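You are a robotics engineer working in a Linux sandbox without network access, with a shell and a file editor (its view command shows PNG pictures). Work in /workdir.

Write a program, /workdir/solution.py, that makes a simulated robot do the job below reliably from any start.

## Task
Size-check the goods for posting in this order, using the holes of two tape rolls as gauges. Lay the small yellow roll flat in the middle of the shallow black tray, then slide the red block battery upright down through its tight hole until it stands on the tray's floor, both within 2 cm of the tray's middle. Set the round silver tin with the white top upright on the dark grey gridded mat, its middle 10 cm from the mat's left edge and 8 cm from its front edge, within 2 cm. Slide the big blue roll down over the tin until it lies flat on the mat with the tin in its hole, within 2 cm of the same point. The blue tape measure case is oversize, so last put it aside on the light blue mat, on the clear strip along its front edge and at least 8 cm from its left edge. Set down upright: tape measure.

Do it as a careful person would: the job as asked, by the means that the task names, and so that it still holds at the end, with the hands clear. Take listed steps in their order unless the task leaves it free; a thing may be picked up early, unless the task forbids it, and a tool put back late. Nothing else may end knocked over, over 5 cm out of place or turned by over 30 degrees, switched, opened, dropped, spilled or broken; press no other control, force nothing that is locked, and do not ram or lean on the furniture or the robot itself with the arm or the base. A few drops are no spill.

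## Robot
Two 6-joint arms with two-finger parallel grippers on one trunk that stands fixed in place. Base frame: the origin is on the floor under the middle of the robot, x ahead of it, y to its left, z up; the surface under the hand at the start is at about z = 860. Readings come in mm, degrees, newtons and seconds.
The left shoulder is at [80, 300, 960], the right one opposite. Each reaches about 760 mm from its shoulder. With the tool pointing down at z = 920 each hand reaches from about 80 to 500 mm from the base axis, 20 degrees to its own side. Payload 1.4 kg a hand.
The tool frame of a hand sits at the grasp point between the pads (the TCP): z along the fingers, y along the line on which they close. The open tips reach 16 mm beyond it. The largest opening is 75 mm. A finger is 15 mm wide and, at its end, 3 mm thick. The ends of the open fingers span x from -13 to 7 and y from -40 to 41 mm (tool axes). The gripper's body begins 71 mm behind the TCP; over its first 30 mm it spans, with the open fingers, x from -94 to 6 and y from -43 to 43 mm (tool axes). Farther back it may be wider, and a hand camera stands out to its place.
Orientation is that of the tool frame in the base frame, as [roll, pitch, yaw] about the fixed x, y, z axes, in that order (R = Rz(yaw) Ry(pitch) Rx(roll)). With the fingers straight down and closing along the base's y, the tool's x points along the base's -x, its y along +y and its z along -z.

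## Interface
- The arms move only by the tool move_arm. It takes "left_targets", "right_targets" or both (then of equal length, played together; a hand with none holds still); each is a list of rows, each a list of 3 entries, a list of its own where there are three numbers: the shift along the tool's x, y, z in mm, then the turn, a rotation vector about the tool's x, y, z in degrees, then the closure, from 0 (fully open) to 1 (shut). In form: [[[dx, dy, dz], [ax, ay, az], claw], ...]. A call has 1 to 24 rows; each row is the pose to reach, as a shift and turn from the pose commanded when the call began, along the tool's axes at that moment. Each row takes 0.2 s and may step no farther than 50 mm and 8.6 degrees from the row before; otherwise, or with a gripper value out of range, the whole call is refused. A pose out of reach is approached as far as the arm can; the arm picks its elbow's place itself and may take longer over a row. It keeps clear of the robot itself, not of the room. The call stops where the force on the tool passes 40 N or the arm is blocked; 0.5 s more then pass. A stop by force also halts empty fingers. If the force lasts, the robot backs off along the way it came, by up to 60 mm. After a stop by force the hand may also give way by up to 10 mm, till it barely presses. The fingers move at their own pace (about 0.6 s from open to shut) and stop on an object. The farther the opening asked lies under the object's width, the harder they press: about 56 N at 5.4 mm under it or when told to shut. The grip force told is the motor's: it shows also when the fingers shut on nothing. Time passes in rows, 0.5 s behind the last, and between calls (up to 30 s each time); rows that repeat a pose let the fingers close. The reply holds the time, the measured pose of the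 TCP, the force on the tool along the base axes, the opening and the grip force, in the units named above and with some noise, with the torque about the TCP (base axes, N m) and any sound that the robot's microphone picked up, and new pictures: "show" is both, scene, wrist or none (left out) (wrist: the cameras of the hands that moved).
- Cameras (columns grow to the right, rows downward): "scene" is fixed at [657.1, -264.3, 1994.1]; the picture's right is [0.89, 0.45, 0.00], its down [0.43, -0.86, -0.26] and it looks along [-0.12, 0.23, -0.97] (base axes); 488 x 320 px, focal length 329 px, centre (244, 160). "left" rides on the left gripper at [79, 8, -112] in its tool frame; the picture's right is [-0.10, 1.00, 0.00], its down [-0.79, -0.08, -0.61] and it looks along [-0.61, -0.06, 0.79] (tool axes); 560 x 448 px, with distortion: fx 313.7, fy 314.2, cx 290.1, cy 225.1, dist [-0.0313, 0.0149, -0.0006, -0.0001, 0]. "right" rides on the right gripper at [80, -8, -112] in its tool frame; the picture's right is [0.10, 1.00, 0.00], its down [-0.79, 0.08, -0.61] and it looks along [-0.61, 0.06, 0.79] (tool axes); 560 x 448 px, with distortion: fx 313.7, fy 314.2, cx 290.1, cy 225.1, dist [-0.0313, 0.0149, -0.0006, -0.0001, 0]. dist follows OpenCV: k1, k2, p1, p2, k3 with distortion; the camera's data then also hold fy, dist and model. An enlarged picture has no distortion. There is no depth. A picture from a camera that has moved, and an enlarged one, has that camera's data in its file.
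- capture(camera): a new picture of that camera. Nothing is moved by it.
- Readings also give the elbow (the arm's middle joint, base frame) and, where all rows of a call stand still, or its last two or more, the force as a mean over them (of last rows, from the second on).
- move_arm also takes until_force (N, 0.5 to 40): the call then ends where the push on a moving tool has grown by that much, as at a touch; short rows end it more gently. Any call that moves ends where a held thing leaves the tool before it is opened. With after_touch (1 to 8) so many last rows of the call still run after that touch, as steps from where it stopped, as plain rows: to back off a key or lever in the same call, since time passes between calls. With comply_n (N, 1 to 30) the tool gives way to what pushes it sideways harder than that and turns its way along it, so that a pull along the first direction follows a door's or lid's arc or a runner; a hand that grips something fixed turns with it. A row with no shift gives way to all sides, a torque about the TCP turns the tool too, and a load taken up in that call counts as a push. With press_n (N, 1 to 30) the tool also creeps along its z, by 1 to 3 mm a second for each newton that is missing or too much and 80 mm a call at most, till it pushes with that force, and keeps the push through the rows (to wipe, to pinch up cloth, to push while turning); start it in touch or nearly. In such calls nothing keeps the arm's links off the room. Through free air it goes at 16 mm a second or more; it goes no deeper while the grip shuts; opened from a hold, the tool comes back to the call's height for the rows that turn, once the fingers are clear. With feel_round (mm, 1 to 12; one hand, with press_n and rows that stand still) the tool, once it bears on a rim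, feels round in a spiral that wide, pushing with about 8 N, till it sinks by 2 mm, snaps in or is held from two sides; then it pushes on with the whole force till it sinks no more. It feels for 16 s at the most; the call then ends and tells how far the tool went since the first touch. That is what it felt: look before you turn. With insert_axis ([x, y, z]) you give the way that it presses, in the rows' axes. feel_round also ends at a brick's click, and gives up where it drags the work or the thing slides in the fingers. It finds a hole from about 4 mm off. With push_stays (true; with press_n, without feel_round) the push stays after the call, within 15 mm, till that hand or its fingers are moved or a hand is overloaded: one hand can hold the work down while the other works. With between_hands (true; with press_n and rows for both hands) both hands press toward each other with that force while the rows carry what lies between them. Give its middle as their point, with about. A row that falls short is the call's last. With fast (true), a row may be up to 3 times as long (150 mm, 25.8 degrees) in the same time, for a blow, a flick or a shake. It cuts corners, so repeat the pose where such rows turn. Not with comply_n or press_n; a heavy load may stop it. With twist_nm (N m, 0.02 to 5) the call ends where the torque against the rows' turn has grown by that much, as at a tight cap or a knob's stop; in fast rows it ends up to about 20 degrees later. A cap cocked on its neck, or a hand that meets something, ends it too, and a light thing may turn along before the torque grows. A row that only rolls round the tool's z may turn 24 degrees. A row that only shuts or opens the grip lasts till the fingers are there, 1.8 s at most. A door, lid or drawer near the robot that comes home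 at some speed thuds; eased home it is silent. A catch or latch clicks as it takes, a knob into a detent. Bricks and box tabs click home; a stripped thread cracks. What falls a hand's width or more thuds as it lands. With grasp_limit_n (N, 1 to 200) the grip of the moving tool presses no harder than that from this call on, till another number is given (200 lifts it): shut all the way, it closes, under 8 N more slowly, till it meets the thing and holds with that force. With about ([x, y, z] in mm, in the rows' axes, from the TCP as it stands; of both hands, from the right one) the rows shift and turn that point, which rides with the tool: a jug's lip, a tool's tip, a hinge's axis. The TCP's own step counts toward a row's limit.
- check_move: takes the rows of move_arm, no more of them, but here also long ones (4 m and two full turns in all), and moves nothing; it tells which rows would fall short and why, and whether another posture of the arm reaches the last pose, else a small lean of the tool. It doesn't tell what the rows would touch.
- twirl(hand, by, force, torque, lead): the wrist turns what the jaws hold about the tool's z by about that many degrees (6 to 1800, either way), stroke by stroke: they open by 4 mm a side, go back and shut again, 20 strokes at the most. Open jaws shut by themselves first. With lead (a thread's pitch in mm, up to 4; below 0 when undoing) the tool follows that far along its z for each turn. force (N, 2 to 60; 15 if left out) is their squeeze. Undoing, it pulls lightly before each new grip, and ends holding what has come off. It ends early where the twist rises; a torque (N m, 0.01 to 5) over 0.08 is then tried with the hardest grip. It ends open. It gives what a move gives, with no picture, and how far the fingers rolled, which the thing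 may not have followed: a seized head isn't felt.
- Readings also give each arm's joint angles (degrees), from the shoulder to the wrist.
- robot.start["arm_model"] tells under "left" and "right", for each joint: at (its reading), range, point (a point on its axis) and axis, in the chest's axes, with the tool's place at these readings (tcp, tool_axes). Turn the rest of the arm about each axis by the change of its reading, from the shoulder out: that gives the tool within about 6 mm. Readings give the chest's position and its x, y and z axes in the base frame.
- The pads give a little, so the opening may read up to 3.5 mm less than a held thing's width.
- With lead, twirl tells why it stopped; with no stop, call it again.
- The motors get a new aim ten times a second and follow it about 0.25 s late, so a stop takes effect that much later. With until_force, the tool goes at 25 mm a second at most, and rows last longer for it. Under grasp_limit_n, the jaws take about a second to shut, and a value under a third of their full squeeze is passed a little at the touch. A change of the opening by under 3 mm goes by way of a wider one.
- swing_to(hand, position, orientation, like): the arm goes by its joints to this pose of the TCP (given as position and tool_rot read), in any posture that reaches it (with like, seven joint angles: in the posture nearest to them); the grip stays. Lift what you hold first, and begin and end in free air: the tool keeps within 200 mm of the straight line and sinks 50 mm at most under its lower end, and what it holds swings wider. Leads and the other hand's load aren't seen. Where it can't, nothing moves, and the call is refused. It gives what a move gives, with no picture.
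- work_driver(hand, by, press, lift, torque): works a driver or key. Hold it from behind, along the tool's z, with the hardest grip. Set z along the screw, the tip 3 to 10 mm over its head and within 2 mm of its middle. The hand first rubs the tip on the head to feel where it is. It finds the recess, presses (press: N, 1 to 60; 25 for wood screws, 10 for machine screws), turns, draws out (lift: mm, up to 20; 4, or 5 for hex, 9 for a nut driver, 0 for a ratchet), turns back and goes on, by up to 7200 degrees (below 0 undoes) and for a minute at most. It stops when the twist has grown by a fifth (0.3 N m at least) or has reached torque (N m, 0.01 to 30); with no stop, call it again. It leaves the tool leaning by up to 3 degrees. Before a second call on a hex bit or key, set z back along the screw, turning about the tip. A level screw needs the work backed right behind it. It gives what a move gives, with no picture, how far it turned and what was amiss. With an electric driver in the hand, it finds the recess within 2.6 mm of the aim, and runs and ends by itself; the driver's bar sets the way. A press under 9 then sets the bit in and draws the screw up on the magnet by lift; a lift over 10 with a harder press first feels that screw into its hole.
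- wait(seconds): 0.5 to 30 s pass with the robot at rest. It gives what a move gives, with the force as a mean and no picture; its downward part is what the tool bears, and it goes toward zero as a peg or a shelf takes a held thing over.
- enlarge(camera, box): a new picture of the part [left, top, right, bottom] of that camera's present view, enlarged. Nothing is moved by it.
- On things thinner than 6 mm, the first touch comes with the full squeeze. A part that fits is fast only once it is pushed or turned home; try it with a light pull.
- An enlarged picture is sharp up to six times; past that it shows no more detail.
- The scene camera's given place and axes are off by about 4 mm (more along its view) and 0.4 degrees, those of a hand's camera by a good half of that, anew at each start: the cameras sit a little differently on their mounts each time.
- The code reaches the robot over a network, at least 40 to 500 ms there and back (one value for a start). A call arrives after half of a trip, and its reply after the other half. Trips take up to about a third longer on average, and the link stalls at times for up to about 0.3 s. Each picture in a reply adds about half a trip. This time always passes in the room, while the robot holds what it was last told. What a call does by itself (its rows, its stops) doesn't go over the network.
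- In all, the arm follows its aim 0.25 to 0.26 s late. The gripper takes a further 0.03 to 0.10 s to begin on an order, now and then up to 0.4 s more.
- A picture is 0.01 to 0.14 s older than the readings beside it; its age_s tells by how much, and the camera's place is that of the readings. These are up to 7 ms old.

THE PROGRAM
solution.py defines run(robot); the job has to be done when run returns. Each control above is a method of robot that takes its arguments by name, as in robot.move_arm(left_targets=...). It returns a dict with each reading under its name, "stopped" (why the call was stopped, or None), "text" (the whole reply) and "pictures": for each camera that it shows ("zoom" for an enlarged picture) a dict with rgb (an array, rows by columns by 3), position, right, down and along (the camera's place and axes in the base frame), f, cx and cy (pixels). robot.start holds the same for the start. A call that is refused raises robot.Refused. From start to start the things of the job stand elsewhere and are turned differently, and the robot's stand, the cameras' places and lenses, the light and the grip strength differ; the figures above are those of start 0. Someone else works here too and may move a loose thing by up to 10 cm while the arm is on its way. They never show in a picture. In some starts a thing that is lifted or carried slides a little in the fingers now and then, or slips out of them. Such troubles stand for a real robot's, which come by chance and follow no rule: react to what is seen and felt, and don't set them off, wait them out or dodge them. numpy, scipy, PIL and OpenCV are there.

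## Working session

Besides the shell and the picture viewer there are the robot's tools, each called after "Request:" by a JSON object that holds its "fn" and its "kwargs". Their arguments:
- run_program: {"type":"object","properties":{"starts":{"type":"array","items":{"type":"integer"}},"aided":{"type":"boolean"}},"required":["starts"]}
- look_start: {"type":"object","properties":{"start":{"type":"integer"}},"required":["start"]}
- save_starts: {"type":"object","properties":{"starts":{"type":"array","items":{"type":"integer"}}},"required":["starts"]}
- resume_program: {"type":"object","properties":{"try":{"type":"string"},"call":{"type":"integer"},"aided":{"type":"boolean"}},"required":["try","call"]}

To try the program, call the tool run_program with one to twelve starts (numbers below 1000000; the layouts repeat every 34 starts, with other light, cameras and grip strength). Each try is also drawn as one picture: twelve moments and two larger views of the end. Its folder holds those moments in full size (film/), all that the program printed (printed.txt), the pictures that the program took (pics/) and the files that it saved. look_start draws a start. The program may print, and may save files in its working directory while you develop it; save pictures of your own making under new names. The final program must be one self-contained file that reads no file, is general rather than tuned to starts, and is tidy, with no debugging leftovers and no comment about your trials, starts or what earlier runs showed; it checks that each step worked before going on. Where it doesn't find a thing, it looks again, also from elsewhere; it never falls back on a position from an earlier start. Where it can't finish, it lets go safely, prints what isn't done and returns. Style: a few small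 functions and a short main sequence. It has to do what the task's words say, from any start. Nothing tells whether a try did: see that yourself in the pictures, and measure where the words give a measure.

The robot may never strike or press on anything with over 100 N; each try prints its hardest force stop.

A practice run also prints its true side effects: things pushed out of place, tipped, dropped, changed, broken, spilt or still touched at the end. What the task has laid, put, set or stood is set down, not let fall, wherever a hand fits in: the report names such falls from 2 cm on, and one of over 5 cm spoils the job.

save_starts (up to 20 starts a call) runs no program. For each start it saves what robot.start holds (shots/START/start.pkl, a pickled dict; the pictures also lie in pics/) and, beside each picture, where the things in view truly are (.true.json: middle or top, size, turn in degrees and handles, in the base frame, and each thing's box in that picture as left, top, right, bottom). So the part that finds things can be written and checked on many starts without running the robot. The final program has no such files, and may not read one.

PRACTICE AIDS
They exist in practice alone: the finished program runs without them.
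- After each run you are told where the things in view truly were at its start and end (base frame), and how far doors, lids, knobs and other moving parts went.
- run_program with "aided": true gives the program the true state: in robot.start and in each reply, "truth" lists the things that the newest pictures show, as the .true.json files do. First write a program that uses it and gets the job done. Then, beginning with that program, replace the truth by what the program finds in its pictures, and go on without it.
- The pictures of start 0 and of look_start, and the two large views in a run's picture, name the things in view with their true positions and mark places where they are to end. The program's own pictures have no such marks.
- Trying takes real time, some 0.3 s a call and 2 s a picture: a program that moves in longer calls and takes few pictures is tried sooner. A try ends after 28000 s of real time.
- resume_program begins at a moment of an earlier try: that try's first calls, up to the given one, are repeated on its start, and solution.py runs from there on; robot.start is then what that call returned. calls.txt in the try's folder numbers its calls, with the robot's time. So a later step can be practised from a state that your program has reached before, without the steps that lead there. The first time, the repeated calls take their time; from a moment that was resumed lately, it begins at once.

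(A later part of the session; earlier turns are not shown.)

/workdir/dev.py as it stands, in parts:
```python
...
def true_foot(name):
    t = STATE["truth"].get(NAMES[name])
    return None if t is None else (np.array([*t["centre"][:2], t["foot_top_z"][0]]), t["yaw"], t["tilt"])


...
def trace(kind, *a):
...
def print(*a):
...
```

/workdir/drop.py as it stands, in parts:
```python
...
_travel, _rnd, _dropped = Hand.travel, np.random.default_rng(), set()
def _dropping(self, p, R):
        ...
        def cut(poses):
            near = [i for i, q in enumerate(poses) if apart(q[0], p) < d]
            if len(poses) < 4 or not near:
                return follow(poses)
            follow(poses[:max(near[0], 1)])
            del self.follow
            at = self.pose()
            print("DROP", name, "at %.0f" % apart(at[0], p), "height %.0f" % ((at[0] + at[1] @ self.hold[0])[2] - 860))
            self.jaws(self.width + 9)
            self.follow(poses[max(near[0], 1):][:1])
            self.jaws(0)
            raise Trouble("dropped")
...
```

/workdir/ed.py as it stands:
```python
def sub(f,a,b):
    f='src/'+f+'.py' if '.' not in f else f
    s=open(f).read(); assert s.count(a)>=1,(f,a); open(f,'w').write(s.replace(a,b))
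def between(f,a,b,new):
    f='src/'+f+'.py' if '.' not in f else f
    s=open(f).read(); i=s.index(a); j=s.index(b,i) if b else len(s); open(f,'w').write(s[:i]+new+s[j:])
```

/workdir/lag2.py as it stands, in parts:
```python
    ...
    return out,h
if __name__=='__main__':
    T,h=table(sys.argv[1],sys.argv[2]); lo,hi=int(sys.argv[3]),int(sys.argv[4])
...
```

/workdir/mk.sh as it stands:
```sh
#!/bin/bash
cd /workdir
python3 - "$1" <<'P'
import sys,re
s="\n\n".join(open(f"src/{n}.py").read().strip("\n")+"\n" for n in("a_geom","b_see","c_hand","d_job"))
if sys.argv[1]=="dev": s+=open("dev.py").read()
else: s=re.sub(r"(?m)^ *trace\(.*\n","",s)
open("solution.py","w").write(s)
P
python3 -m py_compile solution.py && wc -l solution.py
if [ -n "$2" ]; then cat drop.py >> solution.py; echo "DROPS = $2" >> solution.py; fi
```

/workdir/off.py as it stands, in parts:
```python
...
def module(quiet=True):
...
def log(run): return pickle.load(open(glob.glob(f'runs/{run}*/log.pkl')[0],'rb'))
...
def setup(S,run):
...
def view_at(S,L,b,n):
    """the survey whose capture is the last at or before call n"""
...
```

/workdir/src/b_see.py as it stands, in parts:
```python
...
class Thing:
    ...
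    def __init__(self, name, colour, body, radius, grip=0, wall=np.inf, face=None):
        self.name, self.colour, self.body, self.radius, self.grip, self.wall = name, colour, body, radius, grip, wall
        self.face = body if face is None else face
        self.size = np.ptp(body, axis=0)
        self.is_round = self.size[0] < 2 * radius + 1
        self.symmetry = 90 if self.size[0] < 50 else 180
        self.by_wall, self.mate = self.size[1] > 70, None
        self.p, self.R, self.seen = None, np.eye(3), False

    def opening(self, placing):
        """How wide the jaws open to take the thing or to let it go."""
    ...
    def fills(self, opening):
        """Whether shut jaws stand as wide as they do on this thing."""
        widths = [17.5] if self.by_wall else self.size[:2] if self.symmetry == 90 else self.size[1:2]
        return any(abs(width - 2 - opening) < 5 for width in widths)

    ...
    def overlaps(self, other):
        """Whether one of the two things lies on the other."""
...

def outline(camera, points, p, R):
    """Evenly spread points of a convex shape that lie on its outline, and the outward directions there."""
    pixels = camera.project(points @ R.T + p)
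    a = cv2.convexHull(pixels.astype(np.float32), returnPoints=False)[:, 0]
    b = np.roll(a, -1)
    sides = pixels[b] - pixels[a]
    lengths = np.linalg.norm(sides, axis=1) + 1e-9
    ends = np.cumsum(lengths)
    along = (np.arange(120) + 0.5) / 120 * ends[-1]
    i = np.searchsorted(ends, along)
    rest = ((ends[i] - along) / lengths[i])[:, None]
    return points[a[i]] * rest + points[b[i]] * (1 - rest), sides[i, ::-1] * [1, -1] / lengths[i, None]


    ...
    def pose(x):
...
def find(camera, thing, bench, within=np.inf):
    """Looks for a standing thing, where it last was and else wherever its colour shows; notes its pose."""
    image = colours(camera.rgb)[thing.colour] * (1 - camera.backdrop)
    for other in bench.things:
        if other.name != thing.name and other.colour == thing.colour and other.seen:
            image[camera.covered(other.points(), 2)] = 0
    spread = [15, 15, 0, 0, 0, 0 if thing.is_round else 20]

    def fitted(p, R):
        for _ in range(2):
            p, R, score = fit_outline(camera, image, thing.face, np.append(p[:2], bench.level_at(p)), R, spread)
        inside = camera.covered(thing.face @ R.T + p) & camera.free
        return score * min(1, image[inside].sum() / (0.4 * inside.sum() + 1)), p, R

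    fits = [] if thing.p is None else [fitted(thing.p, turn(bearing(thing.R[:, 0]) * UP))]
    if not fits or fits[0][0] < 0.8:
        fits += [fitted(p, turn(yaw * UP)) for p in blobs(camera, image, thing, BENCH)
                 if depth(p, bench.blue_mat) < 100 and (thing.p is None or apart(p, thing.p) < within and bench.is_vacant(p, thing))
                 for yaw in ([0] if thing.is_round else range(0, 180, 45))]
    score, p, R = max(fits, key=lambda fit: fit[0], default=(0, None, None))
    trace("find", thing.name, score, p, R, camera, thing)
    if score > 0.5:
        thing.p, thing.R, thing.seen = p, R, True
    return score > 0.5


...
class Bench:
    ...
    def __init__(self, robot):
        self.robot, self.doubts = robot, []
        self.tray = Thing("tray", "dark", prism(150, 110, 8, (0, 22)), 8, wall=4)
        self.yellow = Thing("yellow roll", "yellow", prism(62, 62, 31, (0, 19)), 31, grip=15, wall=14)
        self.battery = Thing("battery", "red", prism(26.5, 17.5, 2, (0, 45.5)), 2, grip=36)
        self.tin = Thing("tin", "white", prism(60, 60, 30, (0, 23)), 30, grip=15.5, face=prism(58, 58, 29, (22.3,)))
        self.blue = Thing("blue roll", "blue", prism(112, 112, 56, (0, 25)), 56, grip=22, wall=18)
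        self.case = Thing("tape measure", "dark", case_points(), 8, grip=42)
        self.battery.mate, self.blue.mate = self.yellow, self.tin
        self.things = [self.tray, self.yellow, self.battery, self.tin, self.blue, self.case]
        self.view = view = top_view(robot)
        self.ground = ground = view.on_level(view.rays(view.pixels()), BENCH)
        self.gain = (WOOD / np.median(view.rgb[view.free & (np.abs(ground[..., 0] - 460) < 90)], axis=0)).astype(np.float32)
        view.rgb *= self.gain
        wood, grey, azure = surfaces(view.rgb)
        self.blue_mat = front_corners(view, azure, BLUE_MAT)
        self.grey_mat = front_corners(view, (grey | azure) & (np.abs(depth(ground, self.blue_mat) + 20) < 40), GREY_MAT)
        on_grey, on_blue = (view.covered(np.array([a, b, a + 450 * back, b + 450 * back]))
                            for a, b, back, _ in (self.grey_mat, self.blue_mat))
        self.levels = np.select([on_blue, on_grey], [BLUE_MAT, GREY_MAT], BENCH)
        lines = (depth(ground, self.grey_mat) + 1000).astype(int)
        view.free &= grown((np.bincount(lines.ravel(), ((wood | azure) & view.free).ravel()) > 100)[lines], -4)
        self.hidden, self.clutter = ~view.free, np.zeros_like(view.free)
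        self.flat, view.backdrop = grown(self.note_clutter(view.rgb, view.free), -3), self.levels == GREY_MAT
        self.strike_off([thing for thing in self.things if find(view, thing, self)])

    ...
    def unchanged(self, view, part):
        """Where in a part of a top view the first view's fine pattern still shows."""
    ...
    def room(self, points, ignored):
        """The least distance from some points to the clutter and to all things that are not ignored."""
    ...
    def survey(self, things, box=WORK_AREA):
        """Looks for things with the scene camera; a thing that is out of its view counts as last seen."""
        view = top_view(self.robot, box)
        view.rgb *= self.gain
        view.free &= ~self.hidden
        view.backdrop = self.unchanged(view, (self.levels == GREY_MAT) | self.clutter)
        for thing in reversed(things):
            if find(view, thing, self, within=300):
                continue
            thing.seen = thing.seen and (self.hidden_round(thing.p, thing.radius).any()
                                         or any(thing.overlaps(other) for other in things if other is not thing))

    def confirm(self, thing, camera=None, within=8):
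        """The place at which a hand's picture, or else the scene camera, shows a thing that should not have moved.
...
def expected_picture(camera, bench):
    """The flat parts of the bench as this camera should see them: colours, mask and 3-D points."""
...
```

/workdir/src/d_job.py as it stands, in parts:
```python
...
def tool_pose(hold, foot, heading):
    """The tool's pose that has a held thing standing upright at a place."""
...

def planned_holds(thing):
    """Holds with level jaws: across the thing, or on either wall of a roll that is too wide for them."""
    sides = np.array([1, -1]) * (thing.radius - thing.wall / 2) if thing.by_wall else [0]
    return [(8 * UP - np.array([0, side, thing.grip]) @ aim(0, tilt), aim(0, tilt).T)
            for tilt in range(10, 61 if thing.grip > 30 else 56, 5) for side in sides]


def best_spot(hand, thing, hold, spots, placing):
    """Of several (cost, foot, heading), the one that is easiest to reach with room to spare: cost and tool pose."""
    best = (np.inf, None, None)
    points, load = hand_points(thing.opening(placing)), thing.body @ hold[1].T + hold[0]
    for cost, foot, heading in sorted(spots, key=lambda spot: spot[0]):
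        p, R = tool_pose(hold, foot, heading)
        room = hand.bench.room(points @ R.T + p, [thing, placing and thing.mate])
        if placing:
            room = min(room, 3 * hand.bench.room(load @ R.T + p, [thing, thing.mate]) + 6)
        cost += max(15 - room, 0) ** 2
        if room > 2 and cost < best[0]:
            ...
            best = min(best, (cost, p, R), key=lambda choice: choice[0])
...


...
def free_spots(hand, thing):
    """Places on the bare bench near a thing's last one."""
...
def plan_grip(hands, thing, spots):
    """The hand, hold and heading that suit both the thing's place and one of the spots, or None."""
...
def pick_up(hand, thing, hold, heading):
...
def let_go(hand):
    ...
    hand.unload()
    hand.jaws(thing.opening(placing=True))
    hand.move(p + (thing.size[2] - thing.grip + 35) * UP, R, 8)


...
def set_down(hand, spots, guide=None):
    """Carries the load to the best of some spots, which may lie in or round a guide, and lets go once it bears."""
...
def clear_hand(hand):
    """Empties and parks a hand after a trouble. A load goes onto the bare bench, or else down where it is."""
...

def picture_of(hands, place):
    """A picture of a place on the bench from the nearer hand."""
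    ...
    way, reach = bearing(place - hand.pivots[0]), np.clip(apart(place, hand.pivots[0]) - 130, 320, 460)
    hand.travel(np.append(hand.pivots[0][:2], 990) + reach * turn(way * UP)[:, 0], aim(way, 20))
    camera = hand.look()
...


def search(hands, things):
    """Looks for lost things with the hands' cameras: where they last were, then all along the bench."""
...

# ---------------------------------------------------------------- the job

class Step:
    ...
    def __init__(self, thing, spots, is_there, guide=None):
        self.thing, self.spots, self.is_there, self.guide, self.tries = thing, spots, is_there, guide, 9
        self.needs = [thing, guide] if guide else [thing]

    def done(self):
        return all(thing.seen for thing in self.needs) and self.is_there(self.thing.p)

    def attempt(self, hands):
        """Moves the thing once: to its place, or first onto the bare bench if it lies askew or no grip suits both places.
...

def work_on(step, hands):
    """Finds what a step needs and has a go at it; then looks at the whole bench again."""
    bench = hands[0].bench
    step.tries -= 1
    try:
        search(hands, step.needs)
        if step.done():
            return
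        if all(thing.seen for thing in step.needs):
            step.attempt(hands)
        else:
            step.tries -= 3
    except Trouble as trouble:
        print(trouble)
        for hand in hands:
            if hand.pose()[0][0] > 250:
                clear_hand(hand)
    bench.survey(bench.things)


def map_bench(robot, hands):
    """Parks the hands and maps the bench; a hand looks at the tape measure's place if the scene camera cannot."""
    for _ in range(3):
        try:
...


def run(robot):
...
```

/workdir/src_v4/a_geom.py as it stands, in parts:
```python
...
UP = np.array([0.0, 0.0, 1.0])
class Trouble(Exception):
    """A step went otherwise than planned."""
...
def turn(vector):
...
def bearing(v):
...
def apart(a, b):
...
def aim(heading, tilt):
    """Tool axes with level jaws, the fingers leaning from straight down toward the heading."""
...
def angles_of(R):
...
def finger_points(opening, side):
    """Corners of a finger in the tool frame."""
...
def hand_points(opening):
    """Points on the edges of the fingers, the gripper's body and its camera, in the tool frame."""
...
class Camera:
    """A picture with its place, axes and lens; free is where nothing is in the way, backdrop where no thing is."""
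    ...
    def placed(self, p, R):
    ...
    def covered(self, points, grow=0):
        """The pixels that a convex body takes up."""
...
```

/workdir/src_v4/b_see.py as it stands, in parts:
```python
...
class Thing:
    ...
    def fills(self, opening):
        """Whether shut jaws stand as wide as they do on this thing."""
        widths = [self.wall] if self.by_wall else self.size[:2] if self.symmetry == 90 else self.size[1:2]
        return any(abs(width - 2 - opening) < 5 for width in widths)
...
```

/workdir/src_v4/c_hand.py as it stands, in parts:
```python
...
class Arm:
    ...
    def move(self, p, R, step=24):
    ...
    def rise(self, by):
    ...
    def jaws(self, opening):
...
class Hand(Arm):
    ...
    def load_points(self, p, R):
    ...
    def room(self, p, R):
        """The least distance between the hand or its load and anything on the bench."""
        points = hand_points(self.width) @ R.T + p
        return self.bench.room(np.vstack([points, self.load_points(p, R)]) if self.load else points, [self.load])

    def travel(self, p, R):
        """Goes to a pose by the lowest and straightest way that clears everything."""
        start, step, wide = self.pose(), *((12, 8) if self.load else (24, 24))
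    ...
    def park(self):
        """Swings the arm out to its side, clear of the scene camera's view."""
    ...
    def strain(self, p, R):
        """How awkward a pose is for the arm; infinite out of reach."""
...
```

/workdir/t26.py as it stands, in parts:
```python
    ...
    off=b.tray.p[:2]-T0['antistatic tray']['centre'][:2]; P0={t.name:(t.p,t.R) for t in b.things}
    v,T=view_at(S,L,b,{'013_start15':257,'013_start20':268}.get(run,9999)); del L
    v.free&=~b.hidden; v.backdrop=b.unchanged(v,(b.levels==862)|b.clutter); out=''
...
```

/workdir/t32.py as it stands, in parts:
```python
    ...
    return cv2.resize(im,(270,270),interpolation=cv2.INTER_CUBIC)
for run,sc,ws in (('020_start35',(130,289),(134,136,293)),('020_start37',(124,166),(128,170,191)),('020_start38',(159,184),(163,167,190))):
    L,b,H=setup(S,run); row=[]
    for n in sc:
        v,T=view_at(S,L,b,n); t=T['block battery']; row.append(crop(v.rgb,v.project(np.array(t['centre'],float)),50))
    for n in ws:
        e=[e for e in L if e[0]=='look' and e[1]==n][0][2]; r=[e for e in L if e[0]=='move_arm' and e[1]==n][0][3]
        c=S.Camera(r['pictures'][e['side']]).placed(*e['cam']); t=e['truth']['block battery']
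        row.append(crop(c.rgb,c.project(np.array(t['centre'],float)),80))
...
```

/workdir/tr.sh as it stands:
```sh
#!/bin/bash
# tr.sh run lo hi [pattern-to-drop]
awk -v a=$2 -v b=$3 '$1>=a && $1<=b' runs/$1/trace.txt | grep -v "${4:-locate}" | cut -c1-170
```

```bash
cd /workdir; rm -rf src_v4; cp -r src src_v4; python3 - <<'E'
from ed import *
sub('b_see','''        self.by_wall, self.mate = self.size[1] > 70, None
        self.p, self.R, self.seen = None, np.eye(3), False
''','''        self.by_wall, self.mate, self.upright, self.lying = self.size[1] > 70, None, self, []
        self.p, self.R, self.seen, self.score = None, np.eye(3), False, 0
''')
sub('b_see','''def outline(camera, points, p, R):''','''class Lying(Thing):
    """A thing on one of its sides, with x running from its top to its foot; tipped is the pose of its upright form."""

    def __init__(self, thing, side):
        R = turn([0, -90, 0]) @ turn(90 * side * UP)
        foot = np.array([thing.size[2], 0, thing.size[side]]) / 2
        super().__init__(thing.name, thing.colour, thing.body @ R.T + foot, 2, grip=foot[2] + 4)
        self.upright, self.tipped, self.symmetry = thing, (foot, R), 180


def outline(camera, points, p, R):''')
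sub('b_see','''for yaw in ([0] if thing.is_round else range(0, 180, 45))]
    score, p, R = max(fits, key=lambda fit: fit[0], default=(0, None, None))
    trace("find", thing.name, score, p, R, camera, thing)
    if score > 0.5:
        thing.p, thing.R, thing.seen = p, R, True
    return score > 0.5''','''for yaw in ([0] if thing.is_round else range(0, 180 if thing.upright is thing else 360, 45))]
    thing.score, p, R = max(fits, key=lambda fit: fit[0], default=(0, None, None))
    trace("find", thing.name, thing.score, p, R, camera, thing)
    if thing.score > 0.5:
        thing.p, thing.R, thing.seen = p, R, True
    return thing.score > 0.5''')
sub('b_see','''        self.things = [self.tray,''','''        self.battery.lying, self.case.lying = [Lying(self.battery, 0), Lying(self.battery, 1)], [Lying(self.case, 1)]
        self.things = [self.tray,''')
sub('b_see','''                                         or any(thing.overlaps(other) for other in things if other is not thing))
''','''                                         or any(thing.overlaps(other) for other in things if other is not thing))
        return view
''')
sub('b_see','range(0, 180 if thing.upright is thing else 360, 45)','range(0, 360, 45)')
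E
cat > t34.py <<'E'
from off import *
import cv2,copy,time
S=module(); NM={'battery':'block battery','case':'tape measure'}
def wrist(L,b,n):
    e=[e for e in L if e[0]=='look' and e[1]==n][0][2]; r=[e for e in L if e[0]=='move_arm' and e[1]==n][0][3]
    c=S.Camera(r['pictures'][e['side']]).placed(*e['cam']); p,R=e['pose']
    for s in(1,-1): c.free&=~c.covered(S.finger_points(e['width'],s)@R.T+p,c.f[0]/35)
    c.free[int(c.centre[1]+c.f[1]/3):]=False
    ex,flat,_=S.expected_picture(c,b); flat&=c.free; c.rgb*=np.median(ex[flat]/(c.rgb[flat]+1),axis=0); return c
def test(run,name,pairs):
    L,b,H=setup(S,run); th=getattr(b,name)
    for ns,nw in pairs:
        v,T=view_at(S,L,b,ns); v.free&=~b.hidden; v.backdrop=b.unchanged(v,(b.levels==S.GREY_MAT)|b.clutter)
        t=T[NM[name]]; out=[]
        for k in (b.tray,b.yellow): S.find(v,k,b,300)
        c=wrist(L,b,nw) if nw else None
        for f in [copy.copy(th),*th.lying]:
            f.p=np.array([*t['centre'][:2],860.])+[20,20,0]; f.R=np.eye(3)
            S.find(v,f,b,300); s1,p1,y1=f.score,f.p,S.bearing(f.R[:,0])
            w=''
            if name=='battery' and f.upright is f:
                pass
            if name=='battery' and isinstance(f,S.Lying):
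                w=[round(np.sort(v.rgb.min(-1)[v.covered((f.body*[.15,.5,.8]+[x,0,2])@f.R.T+f.p)])[-8:].mean()) for x in(-23,23)]
            if c: S.find(c,f,b,130)
            out.append('%.2f %.2f d%2.0f y%4.0f %s'%(s1,f.score,S.apart(p1,f.p),y1,w))
        print(run[4:],ns,'tilt',t['tilt'],'h',np.diff(t['foot_top_z']),'|',' | '.join(out))
if __name__=='__main__':
    test('020_start35','battery',[(14,104),(130,134),(289,293)])
    test('020_start37','battery',[(14,94),(124,128),(166,170)])
    test('020_start38','battery',[(14,133),(159,163),(184,188)])
    test('021_start50','case',[(169,172),(202,0)])
    test('021_start42','case',[(179,182),(210,0)])
    test('012_start9','case',[(999,0)])
    test('013_start20','case',[(999,0)])
E
time python3 t34.py
```

```text
start35 14 tilt 0 h [48.] | 0.93 0.86 d 1 y   8  | 0.43 0.71 d19 y   0 [73, 95] | 0.45 0.44 d 0 y   0 [78, 95]
start35 130 tilt 90 h [26.] | 0.82 0.65 d13 y  28  | 0.88 0.94 d 2 y  25 [87, 175] | 0.43 0.45 d 0 y   0 [127, 83]
start35 289 tilt 90 h [26.] | 0.82 0.36 d 0 y  18  | 0.88 0.94 d 1 y-158 [159, 103] | 0.39 0.78 d32 y   0 [128, 96]
start37 14 tilt 0 h [48.] | 0.91 0.82 d 0 y-108  | 0.39 0.35 d 0 y   0 [91, 95] | 0.30 0.62 d27 y   0 [93, 100]
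start37 124 tilt 90 h [31.] | 0.61 0.39 d 0 y -95  | 0.66 0.41 d 0 y -94 [110, 68] | 0.72 0.48 d 0 y -94 [181, 67]
start37 166 tilt 90 h [17.] | 0.73 0.34 d 0 y 150  | 0.63 0.57 d 8 y  61 [58, 257] | 0.91 0.67 d 1 y-120 [254, 59]
start38 14 tilt 0 h [48.] | 0.97 0.81 d 1 y  17  | 0.54 0.72 d 5 y  24 [125, 94] | 0.33 0.45 d 0 y   0 [87, 105]
start38 159 tilt 90 h [26.] | 0.50 0.58 d 5 y-160  | 0.89 0.84 d 1 y-159 [127, 95] | 0.38 0.44 d 0 y   0 [97, 57]
start38 184 tilt 90 h [26.] | 0.50 0.65 d 3 y-160  | 0.88 0.85 d 1 y  21 [92, 127] | 0.37 0.44 d 0 y   0 [96, 57]
start50 169 tilt 1 h [67.] | 0.91 0.66 d 3 y  -6  | 0.68 0.31 d 0 y  86 
start50 202 tilt 0 h [67.] | 0.87 0.87 d 0 y-114  | 0.38 0.38 d 0 y   0 
start42 179 tilt 1 h [67.] | 0.90 0.59 d 3 y-135  | 0.55 0.26 d 0 y 134 
start42 210 tilt 1 h [67.] | 0.81 0.81 d 0 y-115  | 0.47 0.47 d 0 y   0 
start9 999 tilt 90 h [32.] | 0.61 0.61 d 0 y  44  | 0.87 0.87 d 0 y -44 
start20 999 tilt 90 h [32.] | 0.53 0.53 d 0 y -32  | 0.89 0.89 d 0 y -39 
real	1m10.758s
user	1m11.949s
sys	0m3.120s
```

```bash
cd /workdir; python3 - <<'E'
from ed import *
between('d_job','def planned_holds(thing):','def best_spot','''def planned_holds(thing, tilts=range(10, 61, 5)):
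    """Holds with level jaws: across the thing, or on either wall of a roll that is too wide for them."""
    sides = np.array([1, -1]) * (thing.radius - thing.wall / 2) if thing.by_wall else [0]
    return [(8 * UP - np.array([0, side, thing.grip]) @ aim(0, tilt), aim(0, tilt).T)
            for tilt in tilts if tilt < 60 or thing.grip > 30 for side in sides]


''')
sub('d_job','[thing, placing and thing.mate])','[thing.upright, placing and thing.mate])')
sub('d_job','[thing, thing.mate]) + 6)','[thing.upright, thing.mate]) + 6)')
sub('c_hand','''        points = hand_points(self.width) @ R.T + p
        return self.bench.room(np.vstack([points, self.load_points(p, R)]) if self.load else points, [self.load])
''','''        points = hand_points(self.width) @ R.T + p
        if self.load:
            return self.bench.room(np.vstack([points, self.load_points(p, R)]), [self.load.upright])
        return self.bench.room(points, [])
''')
sub('d_job','hand.jaws(thing.opening(placing=True))','hand.jaws(max(thing.opening(placing=True), hand.width + 8))')
sub('d_job','''def picture_of(hands, place):''','''# ---------------------------------------------------------------- lost and toppled things

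def picture_of(hands, place):''')
sub('d_job','''# ---------------------------------------------------------------- the job
''','''def toppled(hands, thing):
    """The form in which a thing lies on a side, if that fits the scene camera's and a hand's picture best."""
    bench, forms = hands[0].bench, [copy.copy(thing), *thing.lying]
    for form in forms:
        form.p = thing.p
    view = bench.survey(forms)
    camera = picture_of(hands, max(forms, key=lambda form: form.score).p)

    def agreement(form):
        probe = copy.copy(form)
        find(camera, probe, bench, within=130)
        return form.score + probe.score - apart(form.p, probe.p) / 20

    def glint(x):
        return np.sort(view.rgb.min(-1)[view.covered((form.body * [0.15, 0.5, 0.8] + [x, 0, 2]) @ form.R.T + form.p)])[-8:].mean()

    form = max(forms, key=agreement)
    if thing is bench.battery and glint(23) > glint(-23):
        form.R = turn(180 * UP) @ form.R
    trace("toppled", forms.index(form), form.p, bearing(form.R[:, 0]))
    return form if form in thing.lying and form.score > 0.5 else None


def stand_up(hands, lying):
    """Takes a toppled thing from its top end and swings it upright; if that is out of reach, only turns it round."""
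    hold, facing = planned_holds(lying, [50])[0], bearing(lying.R[:, 0])

    def spots(hand):
        return [(cost, foot, way + off) for cost, foot, way in free_spots(hand, lying) for off in range(-90, 91, 45)]

    def effort(hand, foot=lying.p, heading=facing):
        return best_spot(hand, lying, hold, [(0, foot, heading)], placing=False)[0]

    hand = min(hands, key=effort)
    trace("effort", hand.side, effort(hand))
    if effort(hand) < 250:
        pick_up(hand, lying, hold, facing)
        hand.rise(25)
        (foot, axes), (shift, twist) = hand.hold, lying.tipped
        hand.load, hand.hold = lying.upright, (foot + axes @ shift, axes @ twist)
        set_down(hand, spots(hand))
    elif plan := plan_grip(hands, lying, spots):
        hand, _, heading = plan
        pick_up(hand, lying, *plan[1:])
        set_down(hand, [(cost + effort(hand, foot, way + facing - heading), foot, way) for cost, foot, way in spots(hand)])
    hand.park()


# ---------------------------------------------------------------- the job
''')
sub('d_job','''        self.needs = [thing, guide] if guide else [thing]

    def done(self):
        return all(''','''        self.needs, self.upset = [thing, guide] if guide else [thing], False

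    def done(self):
        return not self.upset and all(''')
between('d_job','def work_on(step, hands):','def map_bench','''def work_on(step, hands):
    """Stands an upset thing up, or finds what a step needs and has a go at it; then looks at the whole bench again."""
    step.tries -= 1
    try:
        if step.upset and (lying := toppled(hands, step.thing)):
            stand_up(hands, lying)
        else:
            step.upset = False
            search(hands, step.needs)
            if not all(thing.seen for thing in step.needs):
                step.tries -= 3
            elif not step.done():
                step.attempt(hands)
    except Trouble as trouble:
        print(trouble)
        step.upset = bool(step.thing.lying) and step.thing.p is not None
        for hand in hands:
            if hand.pose()[0][0] > 250:
                clear_hand(hand)
    hands[0].bench.survey(hands[0].bench.things)


''')
E
cat > t35.py <<'E'
from off import *
import time
S=module(); L,b,H=setup(S,'021_start50')
P=S.hand_points(75)
for f in b.battery.lying+b.case.lying:
    print(f.name,f.size,f.body.min(0),f.grip,f.is_round,f.by_wall)
    hold=S.planned_holds(f,[50])[0]; p,R=S.tool_pose(hold,np.zeros(3),0); print(' pick lowest',(P@R.T+p)[:,2].min(),(P@R.T+p)[-36:,2].min())
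    h2=(hold[0]+hold[1]@f.tipped[0],hold[1]@f.tipped[1]); p,R=S.tool_pose(h2,np.zeros(3),0); print(' place',p,S.angles_of(R),(P@R.T+p)[:,2].min(), ((f.upright.body@h2[1].T+h2[0])@R.T+p).min(0))
    for hand in H[1:]:
        for foot in ([420,-150,860],[500,-150,860],[420,-450,860]):
            foot=np.array(foot,float); way=S.bearing(foot-hand.pivots[0])
            print('  ',foot,'pick',np.array([hand.strain(*S.tool_pose(hold,foot,way+o)) for o in range(-135,136,45)]).round(),'place',np.array([hand.strain(*S.tool_pose(h2,foot,way+o)) for o in range(-135,136,45)]).round())
E
python3 t35.py
```

```text
battery [45.5 17.5 26.5] [-22.8  -8.7   0. ] 17.245717846477206 False False
 pick lowest 6.741105867152044 19.10795402774145
 place [ 9.1  0.  28.9] (np.float64(0.0), np.float64(-40.00000000000001)) 11.47934357755586 [-13.2  -8.7  -0. ]
   [ 420. -150.  860.] pick [inf 18.  2.  0.  2. 18. inf] place [134.   3.  inf  inf  inf   3. 134.]
   [ 500. -150.  860.] pick [inf 53.  2.  1.  2. 53. inf] place [227.  32.  inf  inf  inf  33. 227.]
   [ 420. -450.  860.] pick [inf 18.  2.  0.  2. 18. inf] place [134.   3.  inf  inf  inf   3. 134.]
battery [45.5 26.5 17.5] [-22.8 -13.2   0. ] 12.745717846477207 False False
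 pick lowest 2.241105867152047 14.607954027741453
 place [ 9.1 -0.  28.9] (np.float64(0.0), np.float64(-40.00000000000001)) 11.47934357755586 [ -8.7 -13.2  -0. ]
   [ 420. -150.  860.] pick [inf 18.  2.  0.  2. 18. inf] place [134.   3.  inf  inf  inf   3. 134.]
   [ 500. -150.  860.] pick [inf 45.  2.  1.  2. 45. inf] place [227.  32.  inf  inf  inf  33. 227.]
   [ 420. -450.  860.] pick [inf 18.  2.  0.  2. 18. inf] place [134.   3.  inf  inf  inf   3. 134.]
tape measure [66.5 68.4 37.2] [-33.2 -34.2   0. ] 22.6 False False
 pick lowest 12.09538802067484 24.462236181264245
 place [ 9.1 -0.  39.4] (np.float64(0.0), np.float64(-40.00000000000001)) 21.97934357755586 [-18.6 -34.2   0. ]
   [ 420. -150.  860.] pick [inf 18.  2.  0.  2. 18. inf] place [134.   3.  inf  inf  inf   3. 134.]
   [ 500. -150.  860.] pick [inf 62.  2.  0.  2. 63. inf] place [227.  50.  inf  inf  inf  50. 227.]
   [ 420. -450.  860.] pick [inf 18.  2.  0.  2. 18. inf] place [134.   3.  inf  inf  inf   3. 134.]
```

```bash
cd /workdir; python3 - <<'E'
from ed import *
sub('drop.py','''            self.jaws(self.width + 9)
''','''            if name == "tape measure" and DROPS.get("tip"):
                self.move(at[0] + 14 * UP, at[1], 10)
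                self.move(at[0] + 14 * UP, turn(turn(angles_of(at[1])[0] * UP)[:, 0] * 42) @ at[1], 10)
                self.jaws(75)
                self.move(self.pose()[0] - 60 * self.pose()[1][:, 2], self.pose()[1], 10)
                self.move(self.pose()[0] + 20 * UP, at[1], 10)
                self.jaws(0)
                raise Trouble("tipped")
            self.jaws(self.width + 9)
''')
open('drop.py','a').write('''
_job_steps = job_steps


def job_steps(bench):
    bench.yellow.by_wall = bool(DROPS.get("wall"))
    return _job_steps(bench)
''')
E
./mk.sh dev '{"battery": (40, 150), "tape measure": (130, 260), "tip": 1, "wall": 1}'
```

```text
1284 solution.py
```

Request:
{"fn": "run_program", "kwargs": {"starts": [35,38], "aided": true}}

```text
start 35: the program ran to its end; ended at 883 s after 535 calls; force stops 0; side effects: none; picture: runs/022_start35/film.png
truly, at the start (base frame, mm): insulating tape middle [485.0, -176.0, 869.0], turned 5.0 degrees; antistatic tray top [480.0, -10.0, 863.0], turned -90.0 degrees; block battery middle [550.0, -227.0, 884.0], turned 6.0 degrees; alcohol pad tin middle [526.0, 312.0, 871.0], turned -110.0 degrees; gridded bench mat middle [794.0, 63.0, 861.0], turned -90.0 degrees; masking tape middle [476.0, 164.0, 872.0], turned -74.0 degrees; tape measure middle [448.0, -351.0, 893.0], turned 115.0 degrees; blue mat front top [627.0, -25.0, 864.0], turned -90.0 degrees; supply lead plug middle [638.0, 400.0, 863.0], turned -90.0 degrees; fine screwdriver middle [571.0, -376.0, 865.0], turned 92.0 degrees; fine screwdriver middle [588.0, -380.0, 865.0], turned 90.0 degrees; fine screwdriver middle [605.0, -384.0, 865.0], turned 88.0 degrees; antistatic tray middle [480.0, -10.0, 871.0], turned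 -90.0 degrees; reset lever middle [670.0, 129.0, 894.0], turned to -0.0 degrees (shut 0.0, open 22.0); four-port controller board middle [676.0, 76.0, 882.0], turned -90.0 degrees; solder reel middle [642.0, -405.0, 873.0], turned -90.0 degrees
truly, at the end (base frame, mm): insulating tape middle [476.0, 7.0, 873.0], turned 8.0 degrees; antistatic tray top [477.0, 9.0, 863.0], turned -86.0 degrees; block battery middle [477.0, 7.0, 888.0], turned 37.0 degrees; alcohol pad tin middle [651.0, 261.0, 873.0], turned -115.0 degrees; gridded bench mat middle [794.0, 63.0, 861.0], turned -90.0 degrees; masking tape middle [650.0, 265.0, 874.0], turned -38.0 degrees; tape measure middle [629.0, -127.0, 897.0], turned 73.0 degrees; blue mat front top [627.0, -25.0, 864.0], turned -90.0 degrees
truly, parts that move: reset lever turns from 0 (shut) to 22 (open) degrees: -0 at the start, -0 to -0 on the way, -0 at the end; disc hub turns from 0 (shut) to 360 (open) degrees: -0 at the start, -0 to -0 on the way, 0 at the end; fan push switch slides from 0 (shut) to 3 (open) mm: -0 at the start, -0 to -0 on the way, -0 at the end; fan rotor turns from 0 (shut) to 360 (open) degrees: 0 at the start, 0 to 0 on the way, 0 at the end
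18 the yellow roll does not seem to be where it was
86 DROP battery at 131 height 39
89 dropped
139 the yellow roll does not seem to be where it was
330 DROP tape measure at 254 height 20
336 tipped
419 the tape measure was missed
535 all things are in place
calls 535 clock 878.4 cpu 145

start 38: the program ran to its end; ended at 921 s after 621 calls; force stops 0; side effects: none; picture: runs/022_start38/film.png
truly, at the start (base frame, mm): insulating tape middle [485.0, -222.0, 869.0], turned -106.0 degrees; antistatic tray top [480.0, -60.0, 863.0], turned -90.0 degrees; block battery middle [551.0, -206.0, 884.0], turned 16.0 degrees; alcohol pad tin middle [480.0, 287.0, 871.0], turned -70.0 degrees; gridded bench mat middle [794.0, 13.0, 861.0], turned -90.0 degrees; masking tape middle [478.0, 139.0, 872.0], turned 97.0 degrees; tape measure middle [455.0, -442.0, 893.0], turned -70.0 degrees; blue mat front top [627.0, -75.0, 864.0], turned -90.0 degrees; fine screwdriver middle [571.0, -426.0, 865.0], turned 92.0 degrees; fine screwdriver middle [588.0, -430.0, 865.0], turned 90.0 degrees; supply lead plug middle [638.0, 350.0, 863.0], turned -90.0 degrees; antistatic tray middle [480.0, -60.0, 871.0], turned -90.0 degrees; fine screwdriver middle [605.0, -434.0, 865.0], turned 88.0 degrees; solder reel middle [642.0, -455.0, 873.0], turned -90.0 degrees; green test board middle [685.0, -385.0, 865.0], turned -86.0 degrees; card loader board middle [690.0, -113.0, 882.0], turned -88.0 degrees
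truly, at the end (base frame, mm): insulating tape middle [482.0, -55.0, 873.0], turned -81.0 degrees; antistatic tray top [480.0, -60.0, 863.0], turned -90.0 degrees; block battery middle [483.0, -53.0, 888.0], turned 30.0 degrees; alcohol pad tin middle [647.0, 213.0, 873.0], turned -77.0 degrees; gridded bench mat middle [794.0, 13.0, 861.0], turned -90.0 degrees; masking tape middle [646.0, 211.0, 874.0], turned 97.0 degrees; tape measure middle [633.0, -172.0, 898.0], turned 71.0 degrees; blue mat front top [627.0, -75.0, 864.0], turned -90.0 degrees
truly, parts that move: disc hub turns from 0 (shut) to 360 (open) degrees: -0 at the start, -0 to -0 on the way, -0 at the end; reset lever turns from 0 (shut) to 22 (open) degrees: -0 at the start, -0 to -0 on the way, -0 at the end; fan push switch slides from 0 (shut) to 3 (open) mm: -0 at the start, -0 to -0 on the way, -0 at the end; fan rotor turns from 0 (shut) to 360 (open) degrees: 0 at the start, 0 to 0 on the way, 0 at the end
73 DROP battery at 117 height 31
76 dropped
239 DROP tape measure at 233 height 18
245 tipped
277 the tape measure does not seem to be where it was
363 the tape measure was missed
417 the tape measure was missed
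456 the tape measure was missed
500 the tape measure was missed
621 all things are in place
calls 621 clock 918.5 cpu 161
```

```bash
cd /workdir; for r in 35 38; do grep "toppled\|effort\|PRINT\|hold \|plan [tby][aae][ptl]" runs/022_start$r/trace.txt | cut -c1-110; echo; done
```

```text
  14 plan yellow roll [(3.0, 'r', 25, 17), (4.0, 'r', 30, 17), (5.0, 'r', 30, 17)]
  18 PRINT the yellow roll does not seem to be where it was
  33 plan yellow roll [(3.0, 'r', 25, 27), (3.0, 'r', 25, 27), (4.0, 'r', 20, 27)]
  42 hold [ 2.6 24.  18. ] up [-23.9   0.  -52.1] width 14.9
  71 plan battery [(1.0, 'r', 25, 8), (2.0, 'r', 30, 8), (5.0, 'r', 35, 8)]
  82 hold [13.8 -0.1 39.8] up [-24.1   0.  -52. ] width 16.5
  86 PRINT DROP battery at 131 height 39
  89 PRINT dropped
 117 toppled 0 [ 526.2 -127.8  860. ] 20.76697161418674
 117 plan battery [(41.0, 'l', 50, -69), (49.0, 'r', 35, 21), (50.0, 'r', 25, 21)]
 133 hold [26.6  0.  29.8] up [-43.6   0.  -37.1] width 25.4
 139 PRINT the yellow roll does not seem to be where it was
 179 toppled 0 [ 488.8 -132.3  860. ] 41.7928966699327
 179 plan battery [(3.0, 'r', 25, 42), (3.0, 'r', 30, 42), (6.0, 'r', 35, 42)]
 190 hold [14.5 -0.1 39.6] up [-24.4   0.  -51.8] width 16.9
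 246 hold [ 8.8  0.  17.6] up [-36.8   0.  -43.9] width 58.9
 284 hold [  8.8 -48.5  28.3] up [-37.5   0.8 -43.3] width 16.8
 319 plan tape measure [(93.0, 'r', 55, -66), (98.0, 'r', 60, -66), (100.0, 'r', 50, -66)]
 327 hold [32.5  0.  30.6] up [-47.1   0.  -32.6] width 31.6
 330 PRINT DROP tape measure at 254 height 20
 336 PRINT tipped
 364 toppled 1 [ 514.8 -286.1  860. ] -142.23816773033667
 364 effort left inf
 364 plan tape measure [(2.0, 'r', 20, 38), (2.0, 'r', 25, 38), (2.0, 'r', 15, 38)]
 373 hold [ 7.4  0.  28.6] up [-19.6   0.  -53.8] width 71.3
 410 toppled 1 [ 476.6 -281.6  860. ] 92.896536646535
 410 effort right 20.394818991497807
 419 PRINT the tape measure was missed
 449 toppled 1 [ 478.  -281.4  860. ] 92.55594876066814
 449 effort right 17.711642666889013
 462 hold [14.7  0.  21.7] up [-43.8   0.  -37. ] width 71.1
 499 toppled 0 [ 475.1 -290.4  860. ] -178.03543565283817
 499 plan tape measure [(87.0, 'r', 60, 2), (89.0, 'r', 55, 2), (96.0, 'r', 50, 2)]
 508 hold [33.7  0.  29.3] up [-49.7   0.  -28.5] width 31.7
 535 PRINT all things are in place

  18 plan yellow roll [(0.0, 'r', 20, 10), (1.0, 'r', 25, 10), (1.0, 'r', 20, 10)]
  27 hold [  4.5 -24.   20.3] up [-19.3   0.  -53.9] width 14.9
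  58 plan battery [(1.0, 'r', 25, 17), (2.0, 'r', 30, 17), (5.0, 'r', 35, 17)]
  70 hold [13.2  0.3 41.3] up [-24.  -0. -52.] width 16.8
  73 PRINT DROP battery at 117 height 31
  76 PRINT dropped
 104 toppled 0 [ 541.6 -165.4  860. ] -159.56423636706992
 104 plan battery [(138.0, 'r', 50, 21), (142.0, 'r', 45, 21), (143.0, 'r', 40, 21)]
 114 hold [28.4  0.  32.6] up [-44.1  -0.  -36.6] width 16.5
 158 hold [10.9  0.  20.7] up [-36.9   0.  -43.8] width 58.7
 193 hold [15.7 46.6 27.3] up [-36.7  -0.  -44. ] width 18.3
 227 plan tape measure [(87.0, 'r', 60, -70), (89.0, 'r', 55, -70), (93.0, 'r', 50, -70)]
 236 hold [33.9  0.  27.5] up [-49.8   0.  -28.4] width 31.9
 239 PRINT DROP tape measure at 233 height 18
 245 PRINT tipped
 273 toppled 1 [ 544.7 -334.4  860. ] -105.90316264306956
 273 effort left inf
 273 plan tape measure [(5.0, 'r', 25, 74), (6.0, 'r', 20, 74), (6.0, 'r', 30, 74)]
 277 PRINT the tape measure does not seem to be where it was
 306 toppled 1 [ 520.7 -268.9  860. ] -105.90340797646739
 306 effort left inf
 306 plan tape measure [(4.0, 'r', 20, 74), (4.0, 'r', 15, 74), (4.0, 'r', 25, 74)]
 316 hold [ 8.1  0.  30.1] up [-19.7   0.  -53.8] width 70.8
 353 toppled 1 [ 480.4 -266.6  860. ] 94.10764483325684
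 353 effort right 8.981860941823635
 363 PRINT the tape measure was missed
 393 toppled 1 [ 478.5 -264.8  860. ] 99.26012492737648
 393 effort right 42.78905247357864
 417 PRINT the tape measure was missed
 447 toppled 1 [ 478.  -266.8  860. ] 94.73682830088906
 447 effort right 10.523923269171819
 456 PRINT the tape measure was missed
 491 toppled 1 [ 478.3 -266.7  860. ] 94.65725367989178
 491 effort right 10.425497869248048
 500 PRINT the tape measure was missed
 530 toppled 1 [ 477.9 -266.6  860. ] 94.85430496054978
 530 effort right 10.728044076420524
 540 hold [15.8  0.  22.5] up [-44.    0.  -36.7] width 71.3
 583 toppled 0 [ 477.8 -262.7  860. ] 2.2856001679907103
 583 plan tape measure [(82.0, 'r', 60, 2), (85.0, 'r', 55, 2), (89.0, 'r', 50, 2)]
 594 hold [37.4  0.  28.8] up [-49.8   0.  -28.3] width 31.9
 621 PRINT all things are in place
```

```bash
cd /workdir; cat > t36.py <<'E'
from off import *
L=log(sys.argv[1]); last=None
for e in L:
    if e[0]!='look':
        for t in e[3].get('truth') or []:
            if t['name']==sys.argv[2] and 'centre' in t:
                k=(t['centre'],t['yaw'],t['tilt'])
                if k!=last: print(e[1],k)
                last=k
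E
python3 t36.py 022_start35 "antistatic tray" | head; ./tr.sh 022_start35 117 139 "locate\|look " | cut -c1-150; python3 - <<'E'
from off import *
L=log('022_start38'); print([(e[1],e[3]['right_width']) for e in L if e[0]=='move_arm' and e[1] in(363,417,456,500)])
E
grep -h "^ *[0-9]* hold " runs/02[1]*/trace.txt runs/017*/trace.txt runs/013*/trace.txt | awk '{print int($NF)}' | sort -n | uniq -c | tr '\n' ';'
```

```text
0 ([480.0, -10.0, 871.0], -90.0, 0)
138 ([477.0, 9.0, 871.0], -86.0, 0)
 117     at [ 148.2 -599.8 1000.8] [-71.9  10.2] err [-1.8  0.2  0.8] [-0.2 -0.   0.1] F [0.5, -0.9, 0.0] w 0.0 J3 88
 117 find battery 0.00 [ 526.2 -127.8  860. ] -159 map-true [-3.8  6.2  0. ] yaw 20.0 tilt 0
 117 find battery 0.00 [ 527.9 -127.7  860. ] 23 map-true [-2.1  6.3  0. ] yaw 20.0 tilt 0
 117 find battery 0.00 [ 526.2 -127.8  860. ] 0 map-true [-3.8  6.2  0. ] yaw 20.0 tilt 0
 117 toppled 0 [ 526.2 -127.8  860. ] 20.76697161418674
 117 plan battery [(41.0, 'l', 50, -69), (49.0, 'r', 35, 21), (50.0, 'r', 25, 21)]
 120     at [ 519.5 -114.   947.1] [-67.8  42.6] err [-1.  -1.3 -3.5] [-5.8 -5.9  1.3] F [5.1, -3.4, 1.1] w 74.7 J3 24
 121 find battery 0.82 [ 527.2 -128.1  860. ] -160 map-true [-2.8  5.9  0. ] yaw 20.0 tilt 0
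 122     at [ 524.4 -120.8  925.9] [-69.2  49.6] err [ 0.4  1.3 -4.8] [0.3 0.2 0.1] F [-8.9, 6.2, -1.6] w 74.7 J3 29
 123     at [ 522.9 -121.1  922.3] [-69.2  49.4] err [-1.1  1.  -8.4] [0.4 0.6 0.1] F [4.7, -3.6, 0.9] w 74.7 J3 30
 124     at [ 523.2 -122.3  935. ] [-69.4  49.7] err [-0.8 -0.2  4.3] [ 0.1  0.4 -0.1] F [0.5, -0.9, 0.8] w 74.7 J3 22
 125     at [ 523.3 -122.8  926.4] [-69.5  50.2] err [-0.7 -0.7 -4.3] [-0.2 -0.1 -0.2] F [3.9, -4.0, 1.6] w 74.7 J3 32
 126     at [ 525.3 -122.6  936.1] [-69.2  50.4] err [ 1.3 -0.5  5.4] [-0.3 -0.4  0.1] F [-6.4, 5.6, -0.8] w 74.7 J3 26
 127     at [ 524.2 -121.7  931.4] [-69.3  50.2] err [0.2 0.4 0.7] [-0.2 -0.1  0. ] F [6.7, -5.5, 0.5] w 74.7 J3 29
 128 find battery 0.86 [ 527.2 -127.8  860. ] -159 map-true [-2.8  6.2  0. ] yaw 20.0 tilt 0
 129     at [ 524.2 -123.1  910.7] [-69.4  50.9] err [ 0.2 -1.1  9.5] [-0.7 -0.7 -0.1] F [2.7, -2.4, 1.9] w 74.7 J3 39
 130     at [ 524.  -122.7  907.4] [-69.3  50.4] err [-0.  -0.7  6.2] [-0.3 -0.4  0. ] F [-6.8, 5.4, -0.4] w 74.7 J3 39
 131     at [ 524.9 -122.3  899.5] [-69.1  49.9] err [ 0.9 -0.3 -1.7] [0.1 0.1 0.3] F [-3.7, 2.0, 0.3] w 74.7 J3 38
 133   load foot [ 527.4 -127.7  858.3] map-true [-3.6  5.3 -1.7] tilt 0
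 133 fit battery 0.32 [ 530.2 -144.9  860. ] lean [0. 0.] map-true [ -0.8 -11.9   0. ] tilt 0
 133 hold [26.6  0.  29.8] up [-43.6   0.  -37.1] width 25.4
 134     at [ 523.6 -120.3  909.2] [-68.9  48.7] err [ -1.8   2.  -10.3] [0.6 0.9 0. ] F [-4.0, 3.2, -1.9] w 25.4 J3 32
 135     at [ 525.2 -122.1  918.1] [-68.9  49.2] err [-0.2  0.2 -1.4] [0.3 0.5 0. ] F [-8.8, 6.8, -1.8] w 25.4 J3 28
 135 travel bulge 0 foot height 35
 136     at [ 525.5 -122.   939.7] [-68.5  50. ] err [0.3 0.1 5.6] [-0.6 -0.7  0.4] F [5.2, -3.7, -0.8] w 25.4 J3 21
 137     at [ 523.6 -120.1  930.1] [-68.5  49.4] err [-1.6  2.  -4. ] [-0.2 -0.1  0.4] F [-7.1, 5.3, -2.4] w 25.4 J3 27
 138     at [469.5  -0.6 937.4] [-36.5  50.4] err [0.9 0.5 4.9] [-0.6 -0.6 -0.1] F [2.9, -3.2, 0.1] w 25.4 J3 97
 139   load foot [470.5  -8.6 899.2] map-true [-2.5  6.4  0.2] tilt 1
 139 fit battery 0.99 [470.2  -9.  898.7] lean [-0.2  1.2] map-true [-2.8  6.  -0.3] tilt 1
 139 find yellow roll 0.97 [474.   13.4 863. ] 20 map-true [-1.   6.4 -1. ] yaw 8.0 tilt 0
 139 PRINT the yellow roll does not seem to be where it was
[(363, 71.6), (417, 71.5), (456, 71.4), (500, 71.4)]
     10 15;     21 16;     13 17;      8 18;     12 25;      1 29;     43 31;      5 32;      2 57;     30 58;     13 59;     19 60;      1 61;
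```

```bash
cd /workdir; python3 - <<'E'
from ed import *
sub('b_see','widths = [17.5] if self.by_wall else','widths = [self.wall] if self.by_wall else')
sub('b_see','return any(abs(width - 2 - opening) < 5 for width in widths)','return any(-9 < opening - width < 5 for width in widths)')
sub('d_job','''    hand.travel(np.append(hand.pivots[0][:2], 990)''','''    hand.jaws(75)
    hand.travel(np.append(hand.pivots[0][:2], 990)''')
sub('drop.py','''if name == "tape measure" and DROPS.get("tip"):''','''if DROPS.get("tip"):''')
sub('drop.py','''turn(turn(angles_of(at[1])[0] * UP)[:, 0] * 42) @ at[1]''','''turn(turn(angles_of(at[1])[0] * UP) @ ([42, 0, 0] if name != "battery" else [[42, 0, 0], [-42, 0, 0], [0, 45, 0]][_rnd.integers(3)])) @ at[1]''')
E
./mk.sh dev '{"battery": (70, 150), "tape measure": (100, 260), "tip": 1}'
```

```text
1285 solution.py
```

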